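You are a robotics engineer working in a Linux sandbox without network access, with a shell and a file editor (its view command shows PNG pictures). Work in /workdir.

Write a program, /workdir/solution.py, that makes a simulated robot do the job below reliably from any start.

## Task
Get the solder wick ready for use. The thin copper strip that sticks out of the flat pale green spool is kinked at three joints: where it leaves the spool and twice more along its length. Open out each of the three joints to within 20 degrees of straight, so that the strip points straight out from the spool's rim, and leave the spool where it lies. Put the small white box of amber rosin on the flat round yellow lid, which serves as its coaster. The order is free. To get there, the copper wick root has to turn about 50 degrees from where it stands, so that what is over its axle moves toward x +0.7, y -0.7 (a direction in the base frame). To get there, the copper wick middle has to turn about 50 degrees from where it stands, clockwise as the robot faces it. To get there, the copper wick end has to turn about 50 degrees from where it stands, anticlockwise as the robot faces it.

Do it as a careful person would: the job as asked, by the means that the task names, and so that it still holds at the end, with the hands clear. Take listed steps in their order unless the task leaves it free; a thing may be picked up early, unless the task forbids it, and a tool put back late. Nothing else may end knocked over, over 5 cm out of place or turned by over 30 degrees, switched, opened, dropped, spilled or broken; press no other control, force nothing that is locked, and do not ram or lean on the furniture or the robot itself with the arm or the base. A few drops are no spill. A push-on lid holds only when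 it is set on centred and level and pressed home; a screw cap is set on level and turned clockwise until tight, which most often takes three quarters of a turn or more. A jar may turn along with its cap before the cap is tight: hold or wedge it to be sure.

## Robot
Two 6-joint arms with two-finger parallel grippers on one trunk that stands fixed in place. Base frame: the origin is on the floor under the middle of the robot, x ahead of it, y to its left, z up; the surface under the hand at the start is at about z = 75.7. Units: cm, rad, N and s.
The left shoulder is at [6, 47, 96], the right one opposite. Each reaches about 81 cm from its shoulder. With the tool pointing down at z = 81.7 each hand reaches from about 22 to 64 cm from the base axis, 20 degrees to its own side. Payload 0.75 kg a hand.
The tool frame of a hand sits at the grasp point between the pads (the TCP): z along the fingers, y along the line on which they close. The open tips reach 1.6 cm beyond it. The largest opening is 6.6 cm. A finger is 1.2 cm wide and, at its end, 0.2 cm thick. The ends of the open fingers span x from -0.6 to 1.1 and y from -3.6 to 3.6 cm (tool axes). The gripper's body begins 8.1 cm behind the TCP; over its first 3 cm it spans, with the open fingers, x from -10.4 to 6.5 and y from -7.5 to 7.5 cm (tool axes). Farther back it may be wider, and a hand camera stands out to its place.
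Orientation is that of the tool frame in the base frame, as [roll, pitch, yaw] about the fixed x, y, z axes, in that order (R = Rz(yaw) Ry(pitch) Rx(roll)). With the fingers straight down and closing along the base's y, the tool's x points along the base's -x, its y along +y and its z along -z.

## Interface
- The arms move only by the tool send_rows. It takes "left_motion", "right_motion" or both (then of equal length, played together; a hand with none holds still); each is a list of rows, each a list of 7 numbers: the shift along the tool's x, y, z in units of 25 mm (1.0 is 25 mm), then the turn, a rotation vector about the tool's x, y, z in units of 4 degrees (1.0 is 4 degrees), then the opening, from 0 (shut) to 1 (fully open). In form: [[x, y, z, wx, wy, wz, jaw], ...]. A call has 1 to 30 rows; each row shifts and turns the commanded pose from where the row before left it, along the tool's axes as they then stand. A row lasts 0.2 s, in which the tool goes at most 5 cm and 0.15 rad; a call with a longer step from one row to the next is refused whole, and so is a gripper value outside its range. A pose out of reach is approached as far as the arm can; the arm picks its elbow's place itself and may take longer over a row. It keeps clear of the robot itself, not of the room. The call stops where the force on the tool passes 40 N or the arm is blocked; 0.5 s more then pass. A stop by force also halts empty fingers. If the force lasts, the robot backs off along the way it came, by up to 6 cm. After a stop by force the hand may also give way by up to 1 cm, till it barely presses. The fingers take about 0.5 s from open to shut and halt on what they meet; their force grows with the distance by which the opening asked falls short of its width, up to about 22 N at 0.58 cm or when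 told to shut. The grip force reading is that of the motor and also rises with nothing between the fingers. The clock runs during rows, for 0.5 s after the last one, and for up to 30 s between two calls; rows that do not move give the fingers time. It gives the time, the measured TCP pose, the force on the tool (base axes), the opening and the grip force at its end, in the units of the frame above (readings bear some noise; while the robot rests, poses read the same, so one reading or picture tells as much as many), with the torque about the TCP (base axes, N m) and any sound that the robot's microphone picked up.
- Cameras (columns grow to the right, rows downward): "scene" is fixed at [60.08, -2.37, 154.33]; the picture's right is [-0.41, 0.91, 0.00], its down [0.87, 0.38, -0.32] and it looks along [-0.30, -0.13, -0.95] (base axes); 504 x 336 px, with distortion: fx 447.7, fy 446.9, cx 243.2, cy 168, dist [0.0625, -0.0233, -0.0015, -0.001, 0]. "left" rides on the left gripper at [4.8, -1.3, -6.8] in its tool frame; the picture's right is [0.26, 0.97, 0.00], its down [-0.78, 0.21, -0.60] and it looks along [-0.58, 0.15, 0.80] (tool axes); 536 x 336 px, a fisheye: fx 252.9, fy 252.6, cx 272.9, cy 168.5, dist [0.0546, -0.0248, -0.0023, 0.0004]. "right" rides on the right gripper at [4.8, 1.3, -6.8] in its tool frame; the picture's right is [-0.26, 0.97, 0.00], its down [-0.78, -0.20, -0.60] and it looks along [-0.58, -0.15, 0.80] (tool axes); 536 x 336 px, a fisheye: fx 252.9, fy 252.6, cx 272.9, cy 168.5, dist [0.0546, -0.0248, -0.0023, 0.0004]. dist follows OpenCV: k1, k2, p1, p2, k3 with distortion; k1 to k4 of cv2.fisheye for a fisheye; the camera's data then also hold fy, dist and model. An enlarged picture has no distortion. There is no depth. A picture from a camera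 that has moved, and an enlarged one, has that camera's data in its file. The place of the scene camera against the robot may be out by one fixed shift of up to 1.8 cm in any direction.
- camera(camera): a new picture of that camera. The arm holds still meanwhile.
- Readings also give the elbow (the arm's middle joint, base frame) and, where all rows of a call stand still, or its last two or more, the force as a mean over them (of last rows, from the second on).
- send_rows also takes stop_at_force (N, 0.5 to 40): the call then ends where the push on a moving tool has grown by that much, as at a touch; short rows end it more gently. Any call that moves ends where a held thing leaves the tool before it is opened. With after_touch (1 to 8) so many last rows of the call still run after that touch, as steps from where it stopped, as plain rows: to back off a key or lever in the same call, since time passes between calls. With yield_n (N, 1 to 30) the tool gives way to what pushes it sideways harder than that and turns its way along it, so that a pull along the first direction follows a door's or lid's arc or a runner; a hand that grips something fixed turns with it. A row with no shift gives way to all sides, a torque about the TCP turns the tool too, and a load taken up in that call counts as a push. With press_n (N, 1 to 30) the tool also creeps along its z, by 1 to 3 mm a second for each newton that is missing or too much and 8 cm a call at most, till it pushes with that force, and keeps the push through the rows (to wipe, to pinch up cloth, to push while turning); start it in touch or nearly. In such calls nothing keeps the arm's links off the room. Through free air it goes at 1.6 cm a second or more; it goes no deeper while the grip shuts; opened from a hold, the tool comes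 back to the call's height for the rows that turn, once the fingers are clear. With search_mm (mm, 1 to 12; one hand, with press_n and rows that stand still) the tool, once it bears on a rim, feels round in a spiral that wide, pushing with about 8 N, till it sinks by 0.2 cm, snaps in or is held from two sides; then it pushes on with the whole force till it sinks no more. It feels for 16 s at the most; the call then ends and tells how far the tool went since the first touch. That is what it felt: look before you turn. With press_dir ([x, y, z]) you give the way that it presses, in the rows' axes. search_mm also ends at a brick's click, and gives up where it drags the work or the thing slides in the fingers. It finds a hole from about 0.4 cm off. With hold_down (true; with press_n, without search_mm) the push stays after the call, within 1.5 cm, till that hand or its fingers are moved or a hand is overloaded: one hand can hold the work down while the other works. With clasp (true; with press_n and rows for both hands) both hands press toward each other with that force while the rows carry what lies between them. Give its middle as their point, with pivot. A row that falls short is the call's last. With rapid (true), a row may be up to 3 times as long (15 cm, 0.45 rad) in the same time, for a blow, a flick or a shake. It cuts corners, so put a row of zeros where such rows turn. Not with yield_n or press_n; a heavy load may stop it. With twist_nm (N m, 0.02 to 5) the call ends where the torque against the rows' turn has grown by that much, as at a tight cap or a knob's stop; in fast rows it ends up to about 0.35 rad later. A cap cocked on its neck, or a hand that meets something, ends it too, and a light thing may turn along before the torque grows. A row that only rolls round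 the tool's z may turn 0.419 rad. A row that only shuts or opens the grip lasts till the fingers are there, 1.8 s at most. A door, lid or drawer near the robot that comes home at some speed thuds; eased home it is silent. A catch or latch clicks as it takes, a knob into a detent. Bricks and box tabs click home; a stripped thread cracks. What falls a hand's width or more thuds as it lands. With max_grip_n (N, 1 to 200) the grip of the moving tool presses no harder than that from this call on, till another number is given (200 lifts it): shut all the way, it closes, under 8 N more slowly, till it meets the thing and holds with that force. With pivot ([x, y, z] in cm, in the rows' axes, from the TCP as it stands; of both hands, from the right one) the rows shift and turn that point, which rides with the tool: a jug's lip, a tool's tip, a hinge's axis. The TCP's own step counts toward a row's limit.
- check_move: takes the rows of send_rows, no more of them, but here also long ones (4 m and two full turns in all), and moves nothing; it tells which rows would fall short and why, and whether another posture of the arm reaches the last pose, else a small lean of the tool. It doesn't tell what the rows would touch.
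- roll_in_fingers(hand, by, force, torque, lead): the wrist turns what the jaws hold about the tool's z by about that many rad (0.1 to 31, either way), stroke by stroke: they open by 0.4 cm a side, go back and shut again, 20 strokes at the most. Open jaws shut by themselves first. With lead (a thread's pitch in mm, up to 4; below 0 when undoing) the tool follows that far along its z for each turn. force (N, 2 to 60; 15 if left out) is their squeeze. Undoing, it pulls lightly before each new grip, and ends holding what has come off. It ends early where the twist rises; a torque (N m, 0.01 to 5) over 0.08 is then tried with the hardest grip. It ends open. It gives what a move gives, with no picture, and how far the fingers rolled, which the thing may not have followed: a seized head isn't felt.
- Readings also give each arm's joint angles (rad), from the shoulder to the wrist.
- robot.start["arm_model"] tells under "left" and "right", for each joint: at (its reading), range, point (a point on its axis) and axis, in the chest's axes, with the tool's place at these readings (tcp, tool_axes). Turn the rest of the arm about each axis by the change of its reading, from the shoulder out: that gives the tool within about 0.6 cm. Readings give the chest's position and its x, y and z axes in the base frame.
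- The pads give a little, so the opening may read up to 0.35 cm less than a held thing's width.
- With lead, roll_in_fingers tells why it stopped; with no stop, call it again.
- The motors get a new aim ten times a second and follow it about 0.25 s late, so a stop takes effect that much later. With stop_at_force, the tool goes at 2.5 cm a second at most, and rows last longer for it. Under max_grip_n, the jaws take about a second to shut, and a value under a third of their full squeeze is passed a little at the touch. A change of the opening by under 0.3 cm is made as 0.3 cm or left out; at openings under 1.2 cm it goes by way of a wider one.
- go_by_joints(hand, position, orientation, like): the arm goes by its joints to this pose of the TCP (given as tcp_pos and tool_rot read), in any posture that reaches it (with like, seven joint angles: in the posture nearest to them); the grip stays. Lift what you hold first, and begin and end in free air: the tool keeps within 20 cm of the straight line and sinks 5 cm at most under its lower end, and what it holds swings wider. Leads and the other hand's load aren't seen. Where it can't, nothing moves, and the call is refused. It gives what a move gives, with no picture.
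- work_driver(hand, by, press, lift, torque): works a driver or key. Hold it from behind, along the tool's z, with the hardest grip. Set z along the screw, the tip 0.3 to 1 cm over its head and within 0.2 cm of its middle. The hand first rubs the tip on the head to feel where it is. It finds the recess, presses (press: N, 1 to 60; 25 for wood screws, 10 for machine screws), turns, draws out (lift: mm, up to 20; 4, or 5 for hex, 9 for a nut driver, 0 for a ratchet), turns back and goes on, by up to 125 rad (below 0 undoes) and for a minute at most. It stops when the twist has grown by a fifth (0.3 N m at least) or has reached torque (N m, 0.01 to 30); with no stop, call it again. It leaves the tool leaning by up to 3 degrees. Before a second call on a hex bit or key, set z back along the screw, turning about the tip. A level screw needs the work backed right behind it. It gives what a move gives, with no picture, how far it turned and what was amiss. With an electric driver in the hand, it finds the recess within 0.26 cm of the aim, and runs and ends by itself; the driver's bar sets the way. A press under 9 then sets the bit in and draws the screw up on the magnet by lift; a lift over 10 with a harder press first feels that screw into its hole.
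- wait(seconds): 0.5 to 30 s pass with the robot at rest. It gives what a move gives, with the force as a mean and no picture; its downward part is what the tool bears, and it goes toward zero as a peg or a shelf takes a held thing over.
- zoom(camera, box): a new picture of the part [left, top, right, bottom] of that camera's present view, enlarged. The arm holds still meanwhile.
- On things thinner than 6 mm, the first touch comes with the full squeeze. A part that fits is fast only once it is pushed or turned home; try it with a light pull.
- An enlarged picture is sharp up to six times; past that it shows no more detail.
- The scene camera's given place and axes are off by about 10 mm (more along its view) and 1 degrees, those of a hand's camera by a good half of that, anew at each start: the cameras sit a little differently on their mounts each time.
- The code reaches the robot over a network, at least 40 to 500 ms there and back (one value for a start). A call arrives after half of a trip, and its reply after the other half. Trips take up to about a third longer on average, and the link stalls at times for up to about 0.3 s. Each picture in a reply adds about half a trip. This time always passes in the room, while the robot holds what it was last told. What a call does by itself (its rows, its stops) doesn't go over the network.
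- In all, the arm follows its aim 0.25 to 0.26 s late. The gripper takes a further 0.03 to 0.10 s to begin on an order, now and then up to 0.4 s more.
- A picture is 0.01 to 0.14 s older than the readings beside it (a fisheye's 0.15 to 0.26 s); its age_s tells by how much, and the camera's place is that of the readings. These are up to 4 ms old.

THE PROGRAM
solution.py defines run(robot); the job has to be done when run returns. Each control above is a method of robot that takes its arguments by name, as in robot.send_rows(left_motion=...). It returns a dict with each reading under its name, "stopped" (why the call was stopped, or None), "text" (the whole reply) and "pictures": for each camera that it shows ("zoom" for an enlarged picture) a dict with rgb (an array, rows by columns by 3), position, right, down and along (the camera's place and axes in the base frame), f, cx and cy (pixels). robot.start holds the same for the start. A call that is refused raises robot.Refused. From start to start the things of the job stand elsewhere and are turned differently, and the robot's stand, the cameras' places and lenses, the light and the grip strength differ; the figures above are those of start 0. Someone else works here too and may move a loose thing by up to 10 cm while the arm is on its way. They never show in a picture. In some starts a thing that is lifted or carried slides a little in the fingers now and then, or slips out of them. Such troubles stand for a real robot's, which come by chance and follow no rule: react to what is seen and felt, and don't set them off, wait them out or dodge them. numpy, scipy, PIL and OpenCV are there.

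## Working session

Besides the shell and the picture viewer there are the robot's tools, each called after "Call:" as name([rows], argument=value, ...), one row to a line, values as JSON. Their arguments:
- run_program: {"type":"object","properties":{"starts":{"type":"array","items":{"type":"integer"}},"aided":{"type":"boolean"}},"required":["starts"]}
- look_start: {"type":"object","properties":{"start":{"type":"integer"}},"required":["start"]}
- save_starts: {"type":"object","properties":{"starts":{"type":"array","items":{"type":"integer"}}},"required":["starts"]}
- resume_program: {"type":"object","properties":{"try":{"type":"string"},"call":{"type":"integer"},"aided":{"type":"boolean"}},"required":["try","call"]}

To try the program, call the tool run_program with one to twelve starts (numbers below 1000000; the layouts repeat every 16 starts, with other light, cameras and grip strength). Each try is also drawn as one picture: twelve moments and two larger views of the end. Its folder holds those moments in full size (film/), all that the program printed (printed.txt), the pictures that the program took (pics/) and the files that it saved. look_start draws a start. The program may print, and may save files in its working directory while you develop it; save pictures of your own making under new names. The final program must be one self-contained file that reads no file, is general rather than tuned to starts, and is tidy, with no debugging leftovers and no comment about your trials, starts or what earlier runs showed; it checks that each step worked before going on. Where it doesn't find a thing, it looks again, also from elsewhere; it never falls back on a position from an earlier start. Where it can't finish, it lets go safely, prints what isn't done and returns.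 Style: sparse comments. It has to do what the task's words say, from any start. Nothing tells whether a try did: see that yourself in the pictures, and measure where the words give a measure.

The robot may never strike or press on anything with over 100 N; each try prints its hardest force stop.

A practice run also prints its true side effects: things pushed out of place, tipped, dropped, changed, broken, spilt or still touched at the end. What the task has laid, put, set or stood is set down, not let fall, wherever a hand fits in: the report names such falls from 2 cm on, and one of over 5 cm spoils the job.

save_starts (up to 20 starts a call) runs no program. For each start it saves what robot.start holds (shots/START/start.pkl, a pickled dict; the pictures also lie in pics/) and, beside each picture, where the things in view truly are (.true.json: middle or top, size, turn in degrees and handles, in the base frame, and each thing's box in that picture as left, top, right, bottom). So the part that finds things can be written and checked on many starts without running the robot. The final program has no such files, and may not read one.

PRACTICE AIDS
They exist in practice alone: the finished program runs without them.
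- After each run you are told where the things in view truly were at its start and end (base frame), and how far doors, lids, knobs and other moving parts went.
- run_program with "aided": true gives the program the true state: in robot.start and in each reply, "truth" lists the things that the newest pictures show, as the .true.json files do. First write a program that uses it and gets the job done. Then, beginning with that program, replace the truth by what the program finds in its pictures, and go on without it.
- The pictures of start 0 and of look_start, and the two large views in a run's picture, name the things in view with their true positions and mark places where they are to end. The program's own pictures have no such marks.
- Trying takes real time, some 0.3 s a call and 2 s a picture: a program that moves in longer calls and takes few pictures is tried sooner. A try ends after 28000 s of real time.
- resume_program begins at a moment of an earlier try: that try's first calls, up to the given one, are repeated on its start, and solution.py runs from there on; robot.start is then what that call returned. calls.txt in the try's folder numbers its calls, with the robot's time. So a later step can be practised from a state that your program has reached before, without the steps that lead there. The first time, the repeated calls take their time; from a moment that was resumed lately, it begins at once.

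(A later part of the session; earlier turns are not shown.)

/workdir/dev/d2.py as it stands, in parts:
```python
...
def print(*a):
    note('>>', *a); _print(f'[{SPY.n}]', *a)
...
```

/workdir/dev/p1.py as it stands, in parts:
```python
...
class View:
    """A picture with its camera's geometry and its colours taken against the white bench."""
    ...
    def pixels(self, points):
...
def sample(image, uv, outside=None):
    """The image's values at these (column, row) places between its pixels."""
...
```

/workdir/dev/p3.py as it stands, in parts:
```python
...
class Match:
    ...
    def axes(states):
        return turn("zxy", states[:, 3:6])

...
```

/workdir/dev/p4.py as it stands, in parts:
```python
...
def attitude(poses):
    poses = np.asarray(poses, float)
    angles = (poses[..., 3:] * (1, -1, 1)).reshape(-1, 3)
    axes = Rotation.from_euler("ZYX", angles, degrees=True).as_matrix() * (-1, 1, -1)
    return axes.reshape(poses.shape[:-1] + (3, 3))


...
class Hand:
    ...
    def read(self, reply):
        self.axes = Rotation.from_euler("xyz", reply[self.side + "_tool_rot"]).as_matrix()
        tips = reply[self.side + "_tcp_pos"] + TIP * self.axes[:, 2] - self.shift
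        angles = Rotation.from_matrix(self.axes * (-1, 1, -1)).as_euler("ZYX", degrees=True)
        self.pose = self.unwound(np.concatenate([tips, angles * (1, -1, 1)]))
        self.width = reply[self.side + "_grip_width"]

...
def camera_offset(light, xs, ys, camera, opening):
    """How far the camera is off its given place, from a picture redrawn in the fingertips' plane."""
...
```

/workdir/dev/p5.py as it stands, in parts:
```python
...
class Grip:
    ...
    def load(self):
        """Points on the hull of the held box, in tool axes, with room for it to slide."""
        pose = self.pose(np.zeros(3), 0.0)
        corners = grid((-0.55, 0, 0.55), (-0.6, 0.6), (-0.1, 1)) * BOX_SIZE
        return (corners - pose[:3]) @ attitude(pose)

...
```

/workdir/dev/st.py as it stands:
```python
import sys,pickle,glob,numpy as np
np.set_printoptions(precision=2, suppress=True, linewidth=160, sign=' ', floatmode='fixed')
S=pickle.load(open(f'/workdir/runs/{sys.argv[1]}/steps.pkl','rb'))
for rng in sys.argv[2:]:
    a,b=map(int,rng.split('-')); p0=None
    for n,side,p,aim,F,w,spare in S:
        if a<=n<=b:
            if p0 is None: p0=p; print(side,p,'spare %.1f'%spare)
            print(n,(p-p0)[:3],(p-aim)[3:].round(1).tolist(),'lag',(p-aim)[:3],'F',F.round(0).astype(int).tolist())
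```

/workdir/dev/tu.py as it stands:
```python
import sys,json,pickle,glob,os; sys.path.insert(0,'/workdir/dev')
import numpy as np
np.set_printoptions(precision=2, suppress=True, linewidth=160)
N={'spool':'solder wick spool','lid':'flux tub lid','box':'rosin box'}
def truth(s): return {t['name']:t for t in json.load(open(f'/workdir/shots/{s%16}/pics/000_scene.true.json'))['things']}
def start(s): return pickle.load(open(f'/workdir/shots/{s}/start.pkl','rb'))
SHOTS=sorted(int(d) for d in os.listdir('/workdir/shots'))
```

View /tmp/m.png

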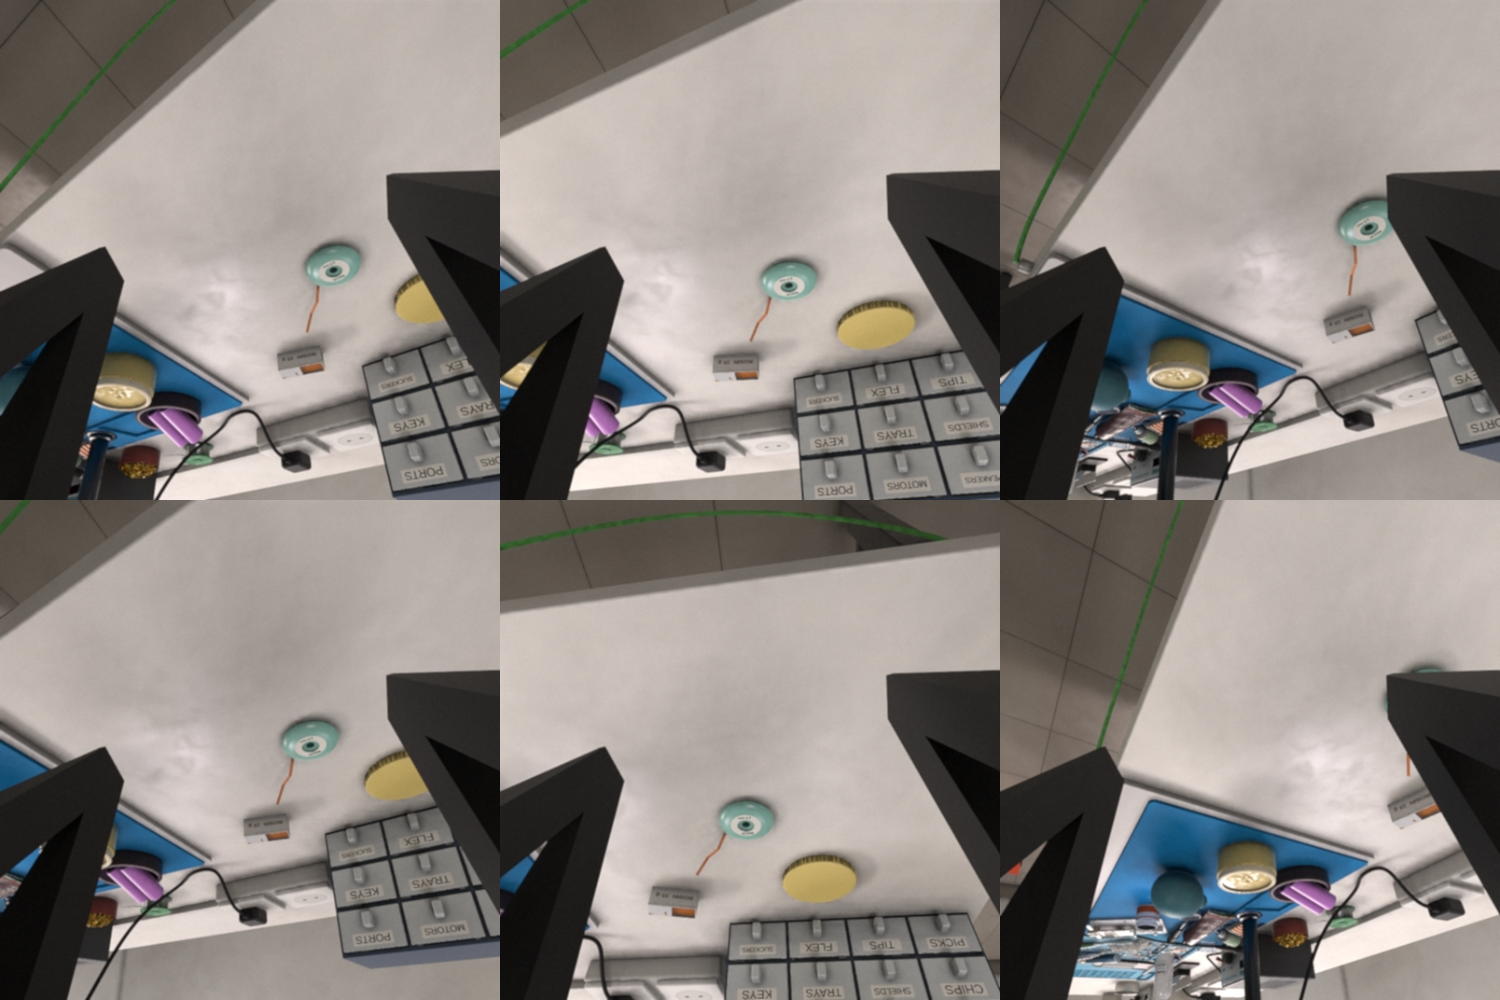

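```bash
cd /workdir/dev; cat > t12.py <<'E'
import sys,json,pickle,glob
from tu import *
for p in ('p1','p2','p3','p4','p5'): exec(open(f'/workdir/dev/{p}.py').read())
def pic(path):
    j=json.load(open(path[:-4]+'.json')); j['rgb']=cv2.imread(path)[...,::-1].copy(); return j
d='/workdir/runs/016_start101/'
S=pickle.load(open(d+'steps.pkl','rb'))
print(json.load(open(d+'pics/010_zoom.json')))
xs, ys = np.arange(-3, 3, 0.02), np.arange(-6, 6, 0.02)
plane = np.stack(np.broadcast_arrays(xs[:, None], ys, 0.0), -1)
br=0; out=[]
for k,(n,s) in enumerate(zip(('010','012','015','017','020','022'),S)):
    pose=s[2]; axes=attitude(pose); v=View(pic(d+f'pics/{n}_zoom.png'))
    col=sample(v.colour,v.pixels(pose[:3]+plane@axes.T)); br=np.maximum(br,col.max(-1))
    cam=(v.at-pose[:3])@axes
    print(s[0],cam,s[5],camera_offset(br,xs,ys,cam,s[5]))
    out.append(np.hstack([np.clip(br*200,0,255),255*(br<0.55)]))
cv2.imwrite('/tmp/m.png',np.vstack(out[:3]+out[-1:]).astype(np.uint8))
E
python3 t12.py
```

```text
{'position': [23.79, -3.68, 96.94], 'right': [0.5252, 0.8481, 0.0687], 'down': [0.4937, -0.3694, 0.7872], 'along': [0.6931, -0.3796, -0.6128], 'f': 390.4, 'cx': 276.2, 'cy': 337.8, 'age_s': 0.194}
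1 [-22.34 -11.82  -0.12] 6.6 [nan nan nan]
2 [-16.73   5.16   1.73] 6.6 [nan nan nan]
7 [ 4.86  2.74 -7.92] 6.6 [nan nan nan]
9 [ 5.44  2.31 -7.83] 6.6 [nan nan nan]
11 [ 3.14 -2.78 -7.93] 6.6 [nan nan nan]
13 [ 1.63  4.79 -9.39] 6.6 [nan nan nan]
```

View /tmp/m.png

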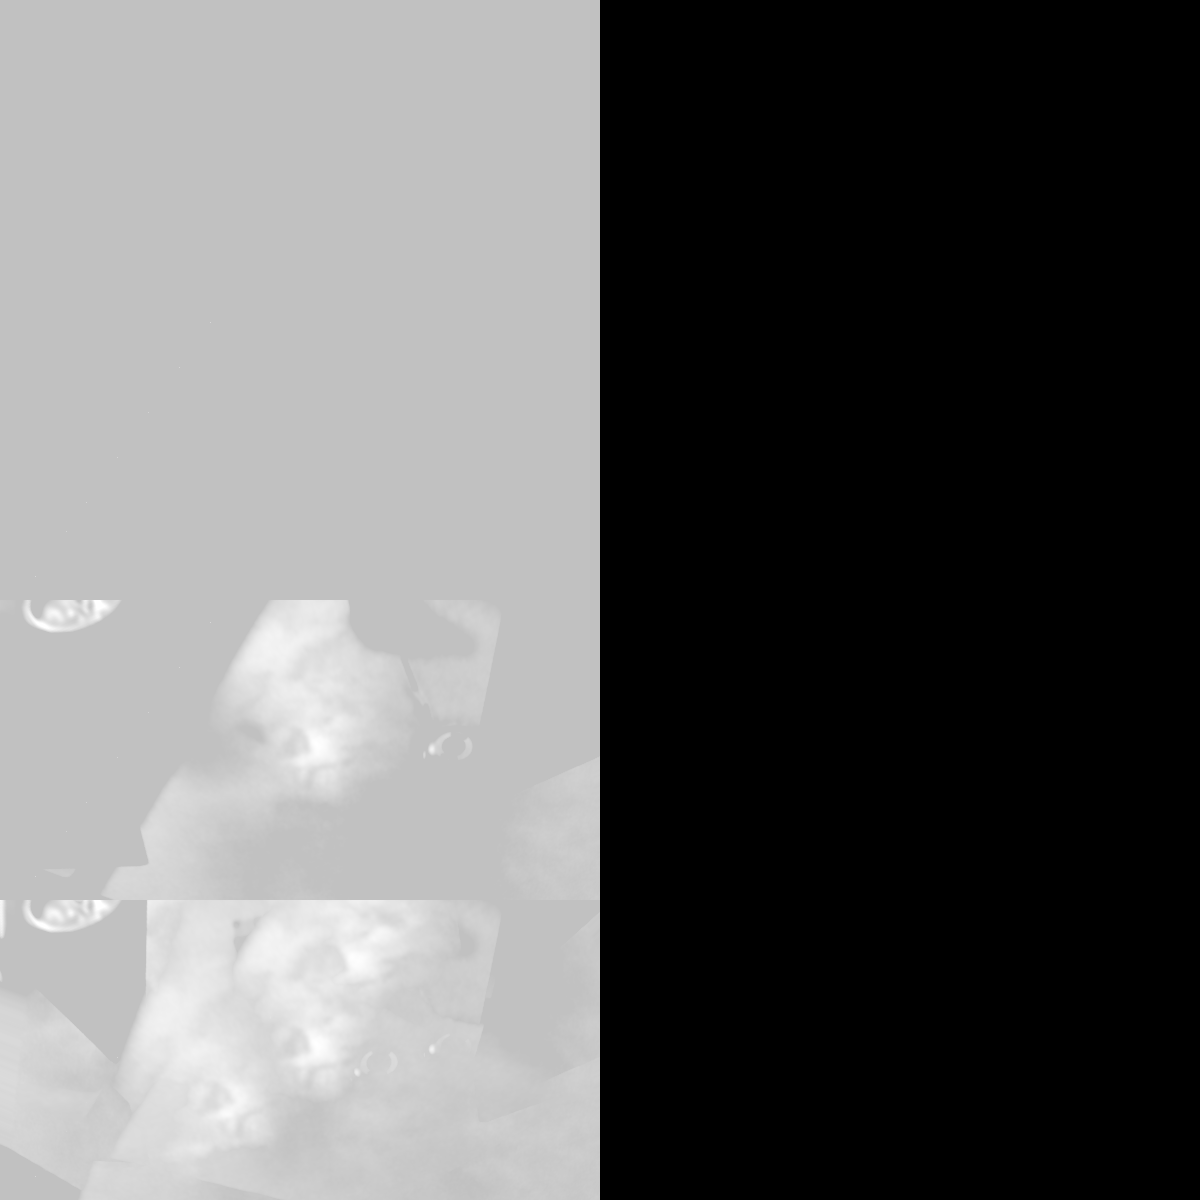

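```bash
cd /workdir/dev; sed -i "s/'022'),S)/'022'),S[2:])/" t12.py; python3 t12.py
```

```text
{'position': [23.79, -3.68, 96.94], 'right': [0.5252, 0.8481, 0.0687], 'down': [0.4937, -0.3694, 0.7872], 'along': [0.6931, -0.3796, -0.6128], 'f': 390.4, 'cx': 276.2, 'cy': 337.8, 'age_s': 0.194}
7 [ 4.71  1.38 -8.46] 6.6 [nan nan nan]
9 [ 4.71  1.34 -8.43] 6.6 [nan nan nan]
11 [ 4.75  1.35 -8.45] 6.6 [nan nan nan]
13 [ 4.69  1.36 -8.43] 6.6 [nan nan nan]
15 [ 4.65  1.34 -8.44] 6.6 [nan nan nan]
17 [ 4.77  1.37 -8.47] 6.6 [nan nan nan]
```

View /tmp/m.png

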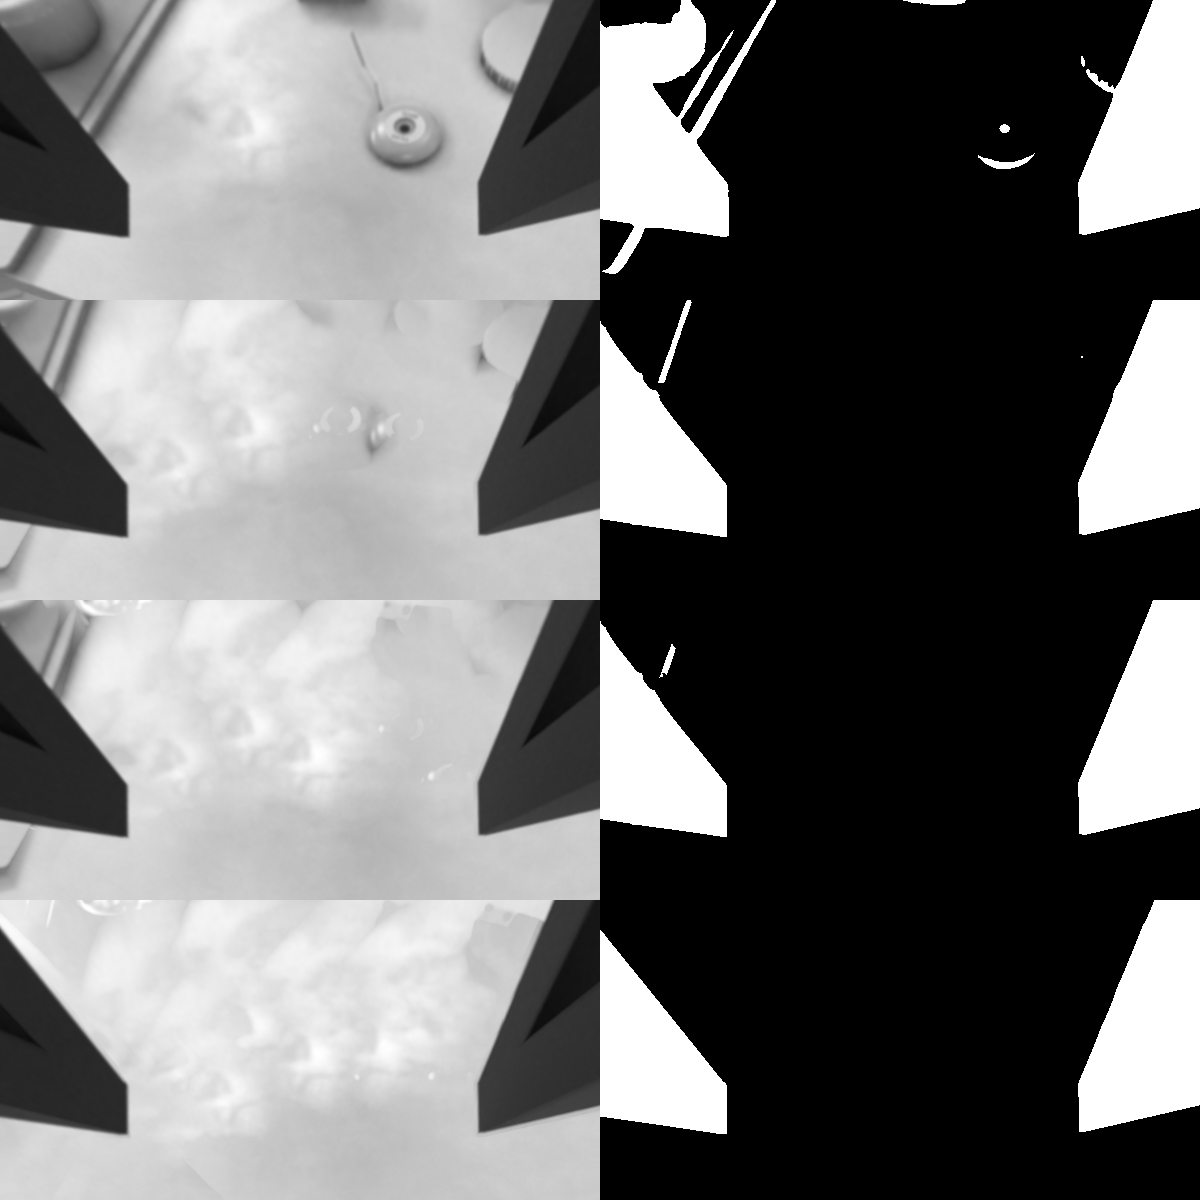

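```bash
cd /workdir/dev; python3 st.py 016_start101 322-346 354-366; sed -n 325,345p ../runs/016_start101/calls.txt; ls ../runs/016_start101/pics | tail -30 | grep png
```

```text
right [ 56.88 -18.80  78.55 -12.18  33.58  -0.72] spare 10.6
322 [ 0.00  0.00  0.00] [1.3, -2.4, -0.7] lag [-0.92  0.73 -0.71] F [-12, -8, 5]
323 [ 0.35 -0.10 -0.61] [1.2, -2.4, -0.6] lag [-0.94  0.65 -0.76] F [-12, -8, 5]
324 [ 0.70 -0.08 -1.20] [1.1, -2.4, -0.6] lag [-0.90  0.71 -0.81] F [-12, -10, 7]
325 [ 0.87 -0.17 -1.70] [1.3, -2.4, -0.6] lag [-0.96  0.80 -0.77] F [-12, -8, 6]
326 [ 1.25 -0.36 -2.34] [1.2, -2.4, -0.6] lag [-0.92  0.81 -0.80] F [-13, -8, 6]
327 [ 1.42 -0.28 -2.33] [0.8, -2.1, 0.0] lag [-0.75  0.89 -0.79] F [-6, -4, 6]
328 [ 1.40 -0.24 -2.31] [0.9, -2.3, -0.1] lag [-0.91  0.85 -1.27] F [-12, -8, 2]
329 [ 1.48 -0.23 -2.10] [1.2, -2.5, -0.3] lag [-1.00  0.82 -1.56] F [-11, -8, 0]
330 [ 1.52 -0.28 -1.96] [1.2, -2.8, -0.6] lag [-1.04  0.75 -1.91] F [-10, -6, -2]
332 [ 1.30 -0.50 -1.75] [-0.1, 0.1, 0.1] lag [ 0.03 -0.01  0.33] F [1, 1, -8]
333 [ 1.33 -0.49 -1.70] [-0.1, 0.1, 0.2] lag [ 0.10 -0.00  0.63] F [3, 3, -6]
334 [ 1.40 -0.50 -1.62] [-0.3, 0.3, 0.3] lag [ 0.22 -0.01  0.96] F [4, 3, -4]
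335 [ 1.46 -0.45 -1.62] [-0.6, 0.6, 0.6] lag [ 0.41  0.03  1.22] F [11, 10, -4]
336 [ 1.24 -0.59 -1.93] [-0.6, 0.5, 0.6] lag [ 0.38 -0.07  1.16] F [13, 8, -3]
337 [ 1.21 -0.56 -1.93] [-0.6, 0.5, 0.6] lag [ 0.33 -0.13  1.41] F [0, 0, -1]
338 [ 1.26 -0.51 -1.91] [-0.7, 0.7, 0.7] lag [ 0.31 -0.15  1.68] F [-4, -3, 1]
339 [ 1.35 -0.45 -1.82] [-0.9, 0.9, 1.0] lag [ 0.40 -0.10  2.01] F [-10, -8, 4]
340 [ 1.49 -0.28 -1.70] [-1.0, 1.2, 1.4] lag [ 0.62  0.12  2.39] F [-6, -5, 5]
341 [ 1.60 -0.11 -1.20] [-0.5, 0.6, 0.8] lag [ 0.23  0.02  1.16] F [-7, -5, -2]
342 [ 1.69 -0.10 -0.94] [-0.6, 0.6, 0.5] lag [ 0.33  0.03  1.42] F [-6, -6, -1]
343 [ 1.64 -0.12 -0.87] [-0.3, 0.4, 0.2] lag [ 0.14 -0.05  0.99] F [-6, -6, -4]
344 [ 1.73 -0.02 -0.58] [-0.1, 0.2, 0.0] lag [ 0.03 -0.04  0.77] F [-6, -4, -5]
345 [ 1.66 -0.11 -0.16] [0.1, 0.0, -0.4] lag [-0.00 -0.04  0.06] F [11, 8, -9]
346 [ 1.70 -0.07  0.62] [0.1, 0.2, -0.1] lag [-0.00 -0.01  0.11] F [8, 6, -8]
right [ 53.34 -17.56  85.28 -16.82  37.13   1.70] spare 12.5
355 [ 0.00  0.00  0.00] [-1.5, 1.1, 1.7] lag [ 0.16  0.08  2.49] F [-11, -9, 2]
356 [ 0.97 -0.05 -1.56] [-1.7, 1.0, 1.7] lag [ 0.22  0.14  2.51] F [-12, -10, 3]
357 [ 1.97 -0.39 -3.23] [-1.6, 1.1, 1.8] lag [ 0.32  0.12  2.36] F [-12, -9, 4]
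358 [ 2.87 -0.63 -4.47] [-1.5, 1.3, 1.6] lag [ 0.36  0.12  2.49] F [-12, -8, 4]
359 [ 2.90 -0.62 -4.50] [-1.4, 1.4, 1.6] lag [ 0.39  0.13  2.47] F [-11, -7, 5]
361 [ 3.01 -0.48 -4.35] [-1.1, 1.3, 1.6] lag [ 0.39  0.21  2.11] F [-10, -8, 1]
362 [ 2.94 -0.50 -4.39] [-0.7, 1.1, 1.3] lag [ 0.32  0.27  1.57] F [-1, -1, -2]
363 [ 2.82 -0.65 -4.46] [-0.3, 0.7, 0.7] lag [ 0.13  0.18  1.00] F [0, 0, -5]
364 [ 2.96 -0.70 -4.21] [-0.2, 0.5, 0.3] lag [ 0.07  0.03  0.75] F [-4, -3, -6]
365 [ 2.99 -0.70 -4.02] [-0.0, 0.4, 0.0] lag [ 0.05 -0.11  0.44] F [-2, -2, -7]
366 [ 2.91 -0.79 -3.38] [-0.2, 0.2, -0.2] lag [ 0.06 -0.27  0.06] F [5, 2, -8]
325 536.5 s send_rows
326 537.7 s send_rows
327 539.6 s send_rows
328 540.7 s send_rows
329 541.8 s send_rows
330 542.9 s send_rows
331 544.0 s send_rows
332 545.1 s send_rows
333 546.3 s send_rows
334 547.4 s send_rows
335 548.5 s send_rows
336 549.5 s send_rows
337 550.6 s send_rows
338 551.8 s send_rows
339 552.9 s send_rows
340 554.0 s send_rows
341 555.0 s send_rows
342 556.7 s send_rows
343 557.8 s send_rows
344 558.9 s send_rows
345 560.0 s send_rows
346_zoom.png
347_zoom.png
349_zoom.png
354_zoom.png
357_zoom.png
387_scene.png
388_zoom.png
389_zoom.png
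390_zoom.png
392_zoom.png
398_zoom.png
409_scene.png
410_zoom.png
411_zoom.png
412_zoom.png
```

View /workdir/runs/016_start101/film.png

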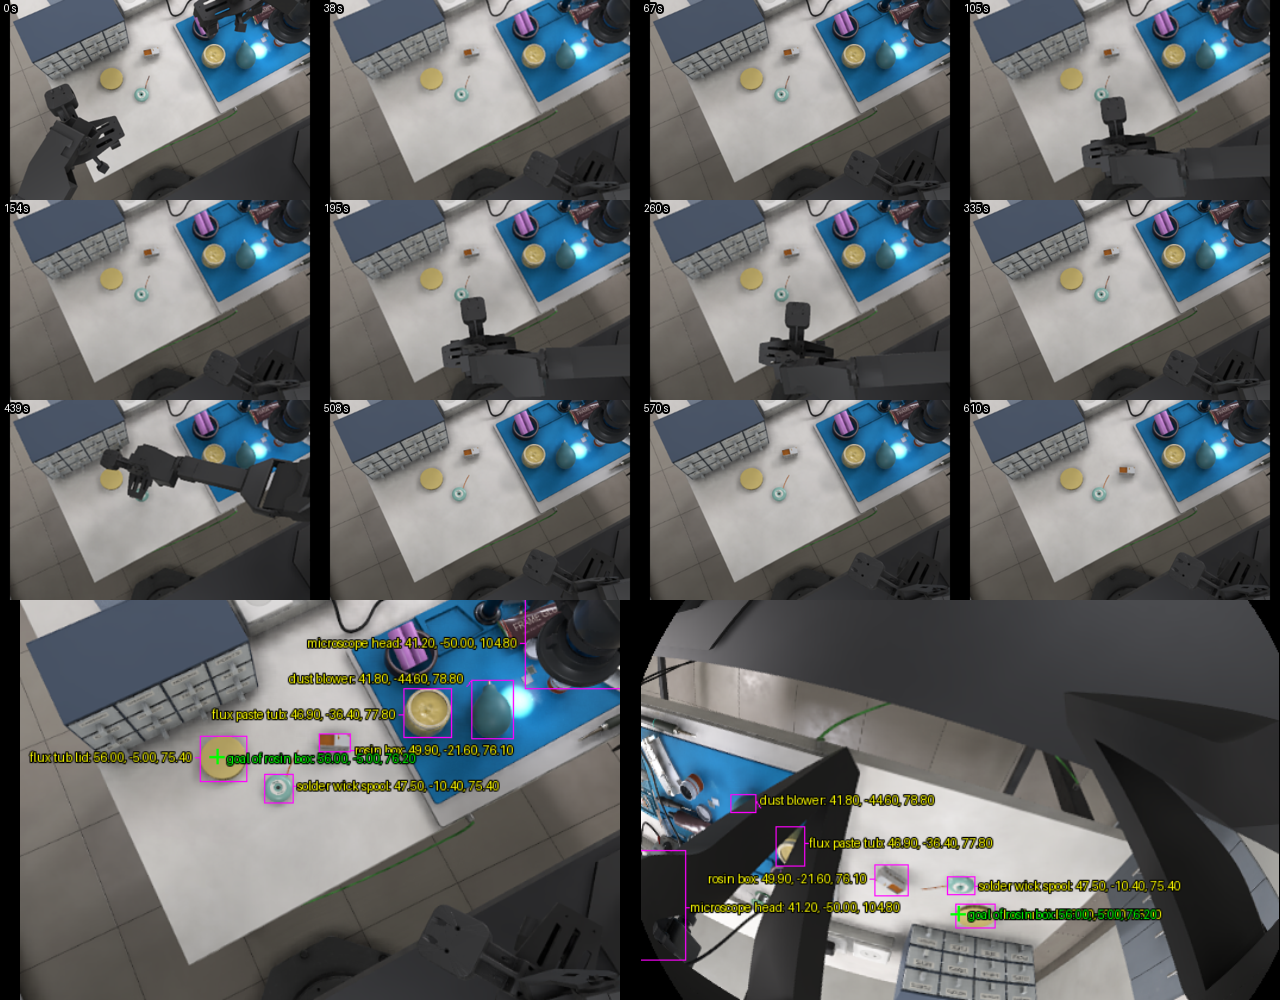

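```bash
cd /workdir/dev; python3 - <<'E'
import pickle,numpy as np
np.set_printoptions(precision=2, suppress=True, linewidth=160, sign=' ', floatmode='fixed')
S=pickle.load(open('/workdir/runs/016_start101/steps.pkl','rb'))
for n,side,p,aim,F,w,spare in S:
    if side=='right' and (abs(aim[0]-12)<1e-3 or n>230 and n<325): print(n,aim.round(1),'lag',p-aim)
E
```

```text
2 [ 12.00 -19.00  97.00  35.00   0.00   0.00] lag [ 0.35  0.01  0.00 -0.19  0.52 -0.89]
19 [ 12.00 -19.00  97.00  35.00   0.00   0.00] lag [ 0.25  0.16 -0.36 -0.19  0.17 -1.29]
36 [ 12.00 -19.00  97.00  35.00   0.00   0.00] lag [ 0.30  0.12 -0.28 -0.30  0.11 -1.01]
53 [ 12.00 -19.00  97.00  35.00   0.00   0.00] lag [ 0.29  0.25 -0.34 -0.07 -0.00 -0.89]
70 [ 12.00 -19.00  97.00  35.00   0.00   0.00] lag [ 0.22  0.17 -0.36 -0.19 -0.17 -0.89]
87 [ 12.00 -19.00  97.00  35.00   0.00   0.00] lag [ 0.23  0.23 -0.23 -0.30 -0.11 -0.49]
104 [ 12.00 -19.00  97.00  35.00   0.00   0.00] lag [ 0.25  0.15 -0.03 -0.07 -0.11 -0.49]
121 [ 12.00 -19.00  97.00  35.00   0.00   0.00] lag [ 0.23  0.18 -0.14 -0.13 -0.34 -0.38]
138 [ 12.00 -19.00  97.00  35.00   0.00   0.00] lag [ 0.11  0.17 -0.03  0.21 -0.57 -0.44]
155 [ 12.00 -19.00  97.00  35.00   0.00   0.00] lag [ 0.21  0.23  0.00  0.21 -0.57 -0.02]
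172 [ 12.00 -19.00  97.00  35.00   0.00   0.00] lag [ 0.24  0.19  0.01  0.10 -0.80 -0.09]
189 [ 12.00 -19.00  97.00  35.00   0.00   0.00] lag [ 0.19  0.32  0.11  0.21 -0.69  0.09]
206 [ 12.00 -19.00  97.00  35.00   0.00   0.00] lag [ 0.26  0.28  0.22  0.27 -1.09  0.21]
223 [ 12.00 -19.00  97.00  35.00   0.00   0.00] lag [ 0.25  0.21  0.30  0.27 -1.20  0.32]
232 [ 30.00  -7.00  90.00 -29.30  19.90   0.00] lag [-0.38  0.21  0.36  0.90 -1.40 -0.44]
235 [ 12.00 -19.00  97.00  35.00   0.00   0.00] lag [ 0.33  0.23  0.24  0.39 -0.97  0.44]
236 [ 47.20 -15.00  84.10  44.20   5.00  -6.00] lag [-0.74  0.68 -0.14  0.45 -0.93  1.84]
238 [ 49.00 -14.70  82.90  44.20   5.00  -6.00] lag [-0.76  0.64 -0.27  0.45 -1.10  1.61]
239 [ 50.70 -14.30  81.80  44.20   5.00  -6.00] lag [-0.81  0.63 -0.38  0.56 -1.10  1.50]
240 [ 52.50 -13.90  80.60  44.20   5.00  -6.00] lag [-0.80  0.69 -0.39  0.56 -1.10  1.44]
241 [ 52.50 -13.90  80.60  44.20   5.00  -6.00] lag [-0.73  0.72 -0.46  0.56 -1.10  1.44]
243 [ 51.80 -13.90  79.90  45.30   5.00  -6.00] lag [-0.79  0.45 -1.32  0.07 -1.96  1.61]
244 [ 51.10 -13.70  80.10  46.50   5.00  -6.00] lag [-0.92  0.20 -2.32  0.32 -2.88  1.90]
245 [ 50.50 -13.50  80.40  47.60   5.00  -6.00] lag [-0.93  0.17 -2.52  0.22 -3.34  2.01]
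246 [ 50.50 -13.50  80.00  47.60   5.00  -6.00] lag [-0.92  0.21 -2.22  0.51 -2.99  2.01]
247 [ 50.50 -13.50  79.30  47.60   5.00  -6.00] lag [-0.94  0.26 -1.83  0.62 -2.59  1.96]
248 [ 50.50 -13.50  78.90  47.60   5.00  -6.00] lag [-0.89  0.43 -1.45  0.68 -2.19  1.90]
249 [ 50.50 -13.70  78.50  47.60   5.00  -6.00] lag [-0.89  0.50 -1.38  0.68 -2.14  1.78]
250 [ 50.50 -13.80  78.20  47.60   5.00  -6.00] lag [-0.91  0.60 -1.16  0.79 -1.91  1.78]
251 [ 50.50 -13.90  78.00  47.60   5.00  -6.00] lag [-0.92  0.75 -0.99  0.85 -1.68  1.78]
252 [ 50.60 -14.00  77.70  47.60   5.00  -6.00] lag [-0.97  0.76 -1.00  0.68 -1.73  1.84]
253 [ 50.70 -14.10  77.50  47.60   5.00  -6.00] lag [-0.98  0.76 -0.77  0.68 -1.62  1.73]
254 [ 50.70 -14.10  77.20  47.60   5.00  -6.00] lag [-0.88  0.77 -0.56  0.68 -1.33  1.67]
255 [ 50.60 -14.10  77.00  47.60   5.00  -6.00] lag [-0.76  0.81 -0.38  0.74 -1.10  1.67]
256 [ 50.50 -14.20  76.70  47.60   5.00  -6.00] lag [-0.77  0.78 -0.44  0.74 -1.10  1.67]
257 [ 50.60 -14.30  76.50  47.60   5.00  -6.00] lag [-0.80  0.86 -0.22  0.74 -0.99  1.61]
258 [ 50.60 -14.30  76.20  47.60   5.00  -6.00] lag [-0.71  0.89  0.01  0.74 -0.82  1.61]
259 [ 50.50 -14.40  76.00  47.60   5.00  -6.00] lag [-0.63  0.91  0.02  0.74 -0.70  1.61]
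260 [ 50.50 -14.50  75.70  47.60   5.00  -6.00] lag [-0.66  0.94  0.04  0.74 -0.70  1.61]
261 [ 50.60 -14.50  75.50  47.60   5.00  -6.00] lag [-0.78  0.97 -0.08  0.68 -0.87  1.61]
262 [ 50.70 -14.60  75.20  47.60   5.00  -6.00] lag [-0.92  0.95 -0.07  0.68 -0.99  1.61]
263 [ 50.90 -14.60  75.00  47.60   5.00  -6.00] lag [-1.01  0.93  0.19  0.79 -0.93  1.61]
264 [ 50.90 -14.50  74.70  47.60   5.00  -6.00] lag [-0.79  1.02  0.43  0.79 -0.53  1.61]
265 [ 50.70 -14.60  74.50  47.60   5.00  -6.00] lag [-0.41  1.18  0.68  0.79 -0.19  1.50]
266 [ 51.10 -14.30  75.70  47.60   5.00  -6.00] lag [-0.82  0.81 -0.51  0.68 -0.87  1.61]
267 [ 51.30 -14.20  76.20  47.60   5.00  -6.00] lag [-0.93  0.72 -0.74  0.68 -1.10  1.61]
268 [ 51.40 -14.10  76.70  47.60   5.00  -6.00] lag [-0.91  0.70 -0.86  0.68 -1.28  1.61]
269 [ 51.20 -14.20  77.60  47.60   5.00  -6.00] lag [-0.87  0.65 -1.70  0.68 -1.79  1.61]
270 [ 51.10 -14.20  78.40  47.60   5.00  -6.00] lag [-1.13  0.38 -2.54  0.68 -2.71  1.78]
271 [ 51.40 -13.90  79.30  47.60   5.00  -6.00] lag [-1.28  0.14 -2.74  0.62 -3.11  1.78]
272 [ 51.60 -13.70  79.50  47.60   5.00  -6.00] lag [-1.03  0.22 -2.17  0.62 -2.59  1.78]
273 [ 51.70 -13.50  81.10  47.60   5.00  -6.00] lag [-1.11  0.10 -2.78  0.51 -3.17  1.90]
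274 [ 52.00 -13.20  83.30  47.60   5.00  -6.00] lag [-0.97  0.09 -2.90  0.39 -3.40  1.90]
275 [ 52.00 -13.20  83.30  47.60   5.00  -6.00] lag [-0.95  0.12 -2.82  0.39 -3.40  1.90]
277 [ 52.00 -13.60  82.40  46.80   5.00  -6.00] lag [-1.01  0.40 -2.53  1.05 -3.22  2.01]
278 [ 52.10 -14.40  81.10  45.90   5.00  -6.00] lag [-1.15  0.44 -2.64  1.07 -3.11  1.90]
279 [ 52.20 -15.00  80.30  45.10   5.00  -6.00] lag [-0.99  0.52 -1.94  1.15 -2.94  1.90]
280 [ 52.00 -15.00  79.60  45.10   5.00  -6.00] lag [-0.90  0.55 -1.75  0.98 -2.59  1.90]
281 [ 52.00 -15.10  79.00  45.10   5.00  -6.00] lag [-0.84  0.55 -1.38  0.98 -2.31  1.84]
282 [ 51.90 -15.10  78.00  45.10   5.00  -6.00] lag [-0.68  0.66 -0.78  0.87 -1.62  1.78]
283 [ 51.70 -15.20  77.40  45.10   5.00  -6.00] lag [-0.58  0.73 -0.56  0.81 -1.39  1.78]
284 [ 51.80 -15.30  77.20  45.10   5.00  -6.00] lag [-0.62  0.79 -0.46  0.81 -1.22  1.78]
285 [ 51.80 -15.40  76.90  45.10   5.00  -6.00] lag [-0.67  0.90 -0.29  0.87 -1.10  1.67]
286 [ 51.90 -15.50  76.70  45.10   5.00  -6.00] lag [-0.68  0.94 -0.24  0.70 -0.99  1.67]
287 [ 51.90 -15.60  76.40  45.10   5.00  -6.00] lag [-0.60  0.95 -0.06  0.70 -0.87  1.67]
288 [ 51.90 -15.70  76.20  45.10   5.00  -6.00] lag [-0.58  0.96 -0.08  0.70 -0.82  1.73]
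289 [ 51.90 -15.80  75.90  45.10   5.00  -6.00] lag [-0.72  0.94 -0.12  0.81 -0.87  1.73]
290 [ 52.00 -15.90  75.70  45.10   5.00  -6.00] lag [-0.88  0.80 -0.22  0.64 -1.28  1.78]
291 [ 52.20 -15.70  75.40  45.10   5.00  -6.00] lag [-0.89  0.75 -0.26  0.64 -1.16  1.78]
292 [ 52.20 -15.70  75.20  45.10   5.00  -6.00] lag [-0.87  0.71 -0.02  0.64 -1.16  1.67]
293 [ 52.20 -15.60  74.90  45.10   5.00  -6.00] lag [-0.71  0.74  0.22  0.70 -0.99  1.67]
294 [ 52.00 -15.70  74.70  45.10   5.00  -6.00] lag [-0.45  0.87  0.49  0.81 -0.59  1.61]
295 [ 52.40 -15.40  75.90  45.10   5.00  -6.00] lag [-0.79  0.63 -0.50  0.70 -1.10  1.61]
296 [ 52.60 -15.30  76.40  45.10   5.00  -6.00] lag [-0.78  0.59 -0.68  0.58 -1.10  1.61]
297 [ 52.40 -15.30  77.60  45.10   5.00  -6.00] lag [-0.85  0.46 -1.84  0.58 -2.02  1.73]
298 [ 52.50 -15.20  78.80  45.10   5.00  -6.00] lag [-1.26  0.07 -2.86  0.47 -3.22  1.90]
299 [ 52.90 -14.80  79.80  45.10   5.00  -6.00] lag [-0.99  0.18 -2.23  0.47 -2.59  1.67]
300 [ 52.40 -13.90  81.30  45.10   5.00  -6.00] lag [-1.01  0.13 -2.81  0.70 -3.22  1.84]
301 [ 51.90 -12.80  83.40  45.10   5.00  -6.00] lag [-0.91  0.12 -3.04  0.75 -3.51  1.78]
302 [ 51.90 -12.80  83.40  45.10   5.00  -6.00] lag [-0.90  0.13 -2.97  0.75 -3.40  1.78]
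304 [ 52.00 -12.70  83.90  45.10   5.00  -6.00] lag [-0.85  0.17 -2.78  0.70 -3.17  1.73]
305 [ 51.90 -12.90  84.70  45.10   5.00  -6.00] lag [-0.65  0.35 -2.73  0.70 -2.88  1.73]
306 [ 50.10 -14.50  85.50  45.10   5.00  -6.00] lag [-0.72  0.49 -2.47  0.87 -3.11  1.78]
307 [ 12.00 -19.00  97.00  35.00   0.00   0.00] lag [ 0.26  0.16  0.14  1.02 -1.43  0.32]
312 [ 52.50 -18.50  84.00 -17.00  36.00   0.00] lag [-0.61  0.77 -0.51  1.22 -2.02 -0.21]
314 [ 53.90 -18.70  83.00 -15.50  36.00   0.00] lag [-0.81  0.60 -0.45  0.47 -2.02 -0.38]
315 [ 55.40 -18.80  82.10 -13.90  36.00   0.00] lag [-0.86  0.62 -0.63  0.70 -1.85 -0.49]
316 [ 56.80 -19.10  81.30 -12.40  36.00   0.00] lag [-0.89  0.63 -0.78  0.98 -2.20 -0.61]
317 [ 56.80 -19.10  81.30 -12.40  36.00   0.00] lag [-0.78  0.66 -0.79  0.87 -2.20 -0.38]
319 [ 57.50 -19.40  79.80 -13.40  36.00   0.00] lag [-0.88  0.80 -0.69  1.28 -2.31 -0.38]
320 [ 57.50 -19.40  79.80 -13.40  36.00   0.00] lag [-0.83  0.83 -0.69  1.22 -2.31 -0.38]
322 [ 57.80 -19.50  79.30 -13.40  36.00   0.00] lag [-0.92  0.73 -0.71  1.27 -2.42 -0.72]
323 [ 58.20 -19.50  78.70 -13.50  36.00   0.00] lag [-0.94  0.65 -0.76  1.20 -2.42 -0.61]
324 [ 58.50 -19.60  78.20 -13.50  36.00   0.00] lag [-0.90  0.71 -0.81  1.13 -2.42 -0.61]
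348 [ 12.00 -19.00  97.00  35.00   0.00   0.00] lag [ 0.17 -0.13  0.27  0.10  1.72 -1.81]
369 [ 12.00 -19.00  97.00  35.00   0.00   0.00] lag [ 0.15 -0.17  0.23 -0.19  1.78 -1.58]
```

```bash
cd /workdir/dev; python3 st.py 016_start105 21-40 47-62 70-85; python3 - <<'E'
import pickle,cv2,numpy as np
L=pickle.load(open('/workdir/runs/016_start105/log.pkl','rb'))
ims=[cv2.resize(np.asarray(L[k]['pic']['rgb'])[...,::-1],(500,500)) for k in (4,5,6,7,8,9)]
cv2.imwrite('/tmp/m.png',np.vstack([np.hstack(ims[:3]),np.hstack(ims[3:])]))
E
```

```text
left [  43.83    0.25   79.76 -137.60   -0.52   18.48] spare 7.1
21 [ 0.00  0.00  0.00] [-0.0, -0.5, 0.5] lag [ 0.18 -0.16  0.82] F [-1, 1, 4]
22 [ 0.43  0.87 -1.64] [-0.0, -0.5, 0.4] lag [ 0.20 -0.24  0.86] F [1, -3, 6]
23 [ 0.41  0.93 -2.23] [-0.0, -0.5, 0.4] lag [ 0.19 -0.21  0.80] F [1, -2, 6]
24 [ 0.41  0.96 -2.79] [-0.0, -0.5, 0.3] lag [ 0.20 -0.20  0.69] F [0, -1, 6]
25 [ 0.33  1.11 -3.36] [-0.0, -0.5, -0.2] lag [ 0.06  0.02  0.38] F [-9, 10, 5]
26 [ 0.63  0.72 -3.57] [-0.0, -0.5, 0.1] lag [ 0.08 -0.01  0.41] F [-14, 17, 3]
27 [ 0.64  0.79 -3.82] [-0.0, -0.5, -0.1] lag [ 0.07  0.10  0.41] F [-11, 13, 4]
28 [ 0.65  0.71 -4.11] [-0.0, -0.5, -0.2] lag [-0.01  0.20  0.38] F [-13, 16, 5]
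29 [ 0.88  0.46 -4.30] [-0.0, -0.5, 0.1] lag [ 0.09  0.12  0.43] F [-13, 17, 4]
30 [ 0.92  0.40 -4.31] [-0.0, -0.5, 0.2] lag [ 0.22 -0.01  0.67] F [0, 0, 5]
31 [ 0.89  0.42 -4.45] [-0.0, -0.5, 0.4] lag [ 0.32 -0.11  0.78] F [2, -4, 5]
32 [ 0.84  0.52 -4.71] [-0.0, -0.5, 0.5] lag [ 0.36 -0.12  0.77] F [4, -5, 5]
33 [ 0.86  0.49 -4.73] [-0.1, -0.5, 0.6] lag [ 0.43 -0.17  1.00] F [4, -4, 6]
34 [ 0.90  0.43 -4.74] [-0.1, -0.4, 0.8] lag [ 0.54 -0.27  1.24] F [4, -5, 8]
35 [ 0.96  0.37 -4.76] [-0.0, -0.4, 1.2] lag [ 0.70 -0.42  1.47] F [8, -9, 11]
36 [ 0.81  0.54 -4.72] [0.1, -0.5, 0.3] lag [ 0.28  0.06  0.31] F [-8, 11, 4]
37 [ 0.75  0.63 -4.60] [0.0, -0.6, -0.3] lag [ 0.11  0.28 -0.06] F [-12, 14, 2]
38 [ 0.91  0.43 -4.06] [0.0, -0.6, -0.3] lag [ 0.10  0.30 -0.02] F [-12, 14, 2]
39 [ 0.83  0.51 -4.07] [0.1, -0.6, -0.8] lag [ 0.12  0.27 -0.87] F [8, -10, -4]
40 [ 0.61  0.75 -4.19] [0.1, -0.6, -1.6] lag [-0.07  0.48 -1.84] F [14, -16, -7]
left [  43.35    0.41   79.92 -137.89   -0.57   16.19] spare 6.7
47 [ 0.00  0.00  0.00] [0.1, -0.6, -1.8] lag [-0.21  0.25 -1.45] F [14, -19, -2]
48 [ 0.36  0.75 -1.11] [0.2, -0.6, -1.3] lag [-0.18  0.29 -0.97] F [10, -14, -2]
49 [ 0.61  1.04 -1.90] [-0.4, -0.5, -0.3] lag [-0.05  0.07 -0.16] F [6, -9, 1]
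50 [ 0.55  1.13 -2.30] [-0.4, -0.5, 0.0] lag [ 0.01 -0.07  0.25] F [4, -6, 2]
51 [ 0.65  1.14 -2.38] [-0.3, -0.5, 0.4] lag [ 0.14 -0.10  0.64] F [3, -4, 4]
52 [ 0.61  1.20 -3.04] [-0.4, -0.5, 0.6] lag [ 0.24 -0.12  0.85] F [2, -3, 6]
53 [ 0.56  1.23 -3.78] [-0.4, -0.4, 0.6] lag [ 0.31 -0.16  0.78] F [4, -3, 6]
54 [ 0.47  1.34 -4.17] [-0.3, -0.4, 0.3] lag [ 0.21 -0.00  0.64] F [-3, 3, 6]
55 [ 0.47  1.35 -4.79] [-0.4, -0.5, 0.0] lag [ 0.07  0.23  0.26] F [-12, 15, 5]
56 [ 0.75  1.00 -4.89] [-0.4, -0.4, 0.4] lag [ 0.21  0.13  0.42] F [-12, 15, 5]
57 [ 0.80  0.93 -4.87] [-0.3, -0.4, 0.5] lag [ 0.40 -0.04  0.69] F [0, 2, 6]
58 [ 0.84  0.90 -4.94] [-0.3, -0.4, 1.0] lag [ 0.63 -0.24  0.87] F [10, -11, 8]
59 [ 0.83  0.91 -4.93] [-0.3, -0.4, 1.6] lag [ 0.85 -0.44  1.13] F [14, -13, 7]
60 [ 0.53  1.18 -4.90] [-0.3, -0.5, 0.1] lag [ 0.24  0.20 -0.21] F [-7, 9, 1]
61 [ 0.40  1.25 -4.79] [-0.3, -0.6, -0.6] lag [-0.00  0.41 -0.59] F [-8, 11, 0]
62 [ 0.60  1.00 -4.25] [-0.3, -0.5, -0.5] lag [-0.05  0.37 -0.55] F [-9, 11, -1]
left [  42.61    0.99   79.95 -138.40   -0.52   16.13] spare 7.5
70 [ 0.00  0.00  0.00] [-0.1, -0.5, -1.9] lag [-0.26  0.28 -1.66] F [13, -19, -5]
71 [ 0.09  0.96 -1.47] [0.1, -0.6, -1.7] lag [-0.38  0.29 -1.52] F [12, -17, -5]
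72 [ 0.57  1.33 -1.80] [-0.3, -0.5, -1.1] lag [-0.12  0.11 -0.65] F [9, -12, -1]
73 [ 0.43  1.49 -2.34] [-0.4, -0.4, -0.8] lag [ 0.00  0.10 -0.32] F [7, -8, 0]
74 [ 0.58  1.33 -2.28] [-0.4, -0.4, -0.0] lag [ 0.21 -0.08  0.42] F [4, -4, 4]
75 [ 0.47  1.43 -3.25] [-0.4, -0.4, 0.4] lag [ 0.37 -0.15  0.84] F [2, -3, 6]
76 [ 0.41  1.54 -3.73] [-0.3, -0.3, 0.4] lag [ 0.48 -0.12  0.78] F [3, -3, 5]
77 [ 0.38  1.54 -4.02] [-0.3, -0.3, 0.3] lag [ 0.43 -0.06  0.74] F [2, -2, 5]
78 [ 0.26  1.64 -4.54] [-0.2, -0.4, -0.1] lag [ 0.25  0.19  0.48] F [-5, 8, 5]
79 [ 0.42  1.31 -4.82] [-0.3, -0.4, 0.1] lag [ 0.22  0.17  0.44] F [-11, 16, 4]
80 [ 0.47  1.24 -4.91] [-0.3, -0.4, 0.1] lag [ 0.23  0.08  0.60] F [-9, 14, 6]
81 [ 0.50  1.18 -4.91] [-0.3, -0.4, 0.3] lag [ 0.29 -0.06  0.85] F [-3, 4, 7]
82 [ 0.60  1.10 -4.92] [-0.3, -0.3, 0.8] lag [ 0.43 -0.28  1.09] F [4, -4, 8]
83 [ 0.43  1.25 -4.90] [-0.3, -0.4, -0.2] lag [ 0.00  0.19 -0.04] F [-9, 11, 2]
84 [ 0.52  1.23 -4.65] [-0.3, -0.4, -0.5] lag [-0.02  0.30 -0.29] F [-10, 12, 1]
85 [ 0.51  1.25 -4.48] [-0.3, -0.5, -0.9] lag [-0.06  0.43 -0.63] F [-8, 10, -1]
```

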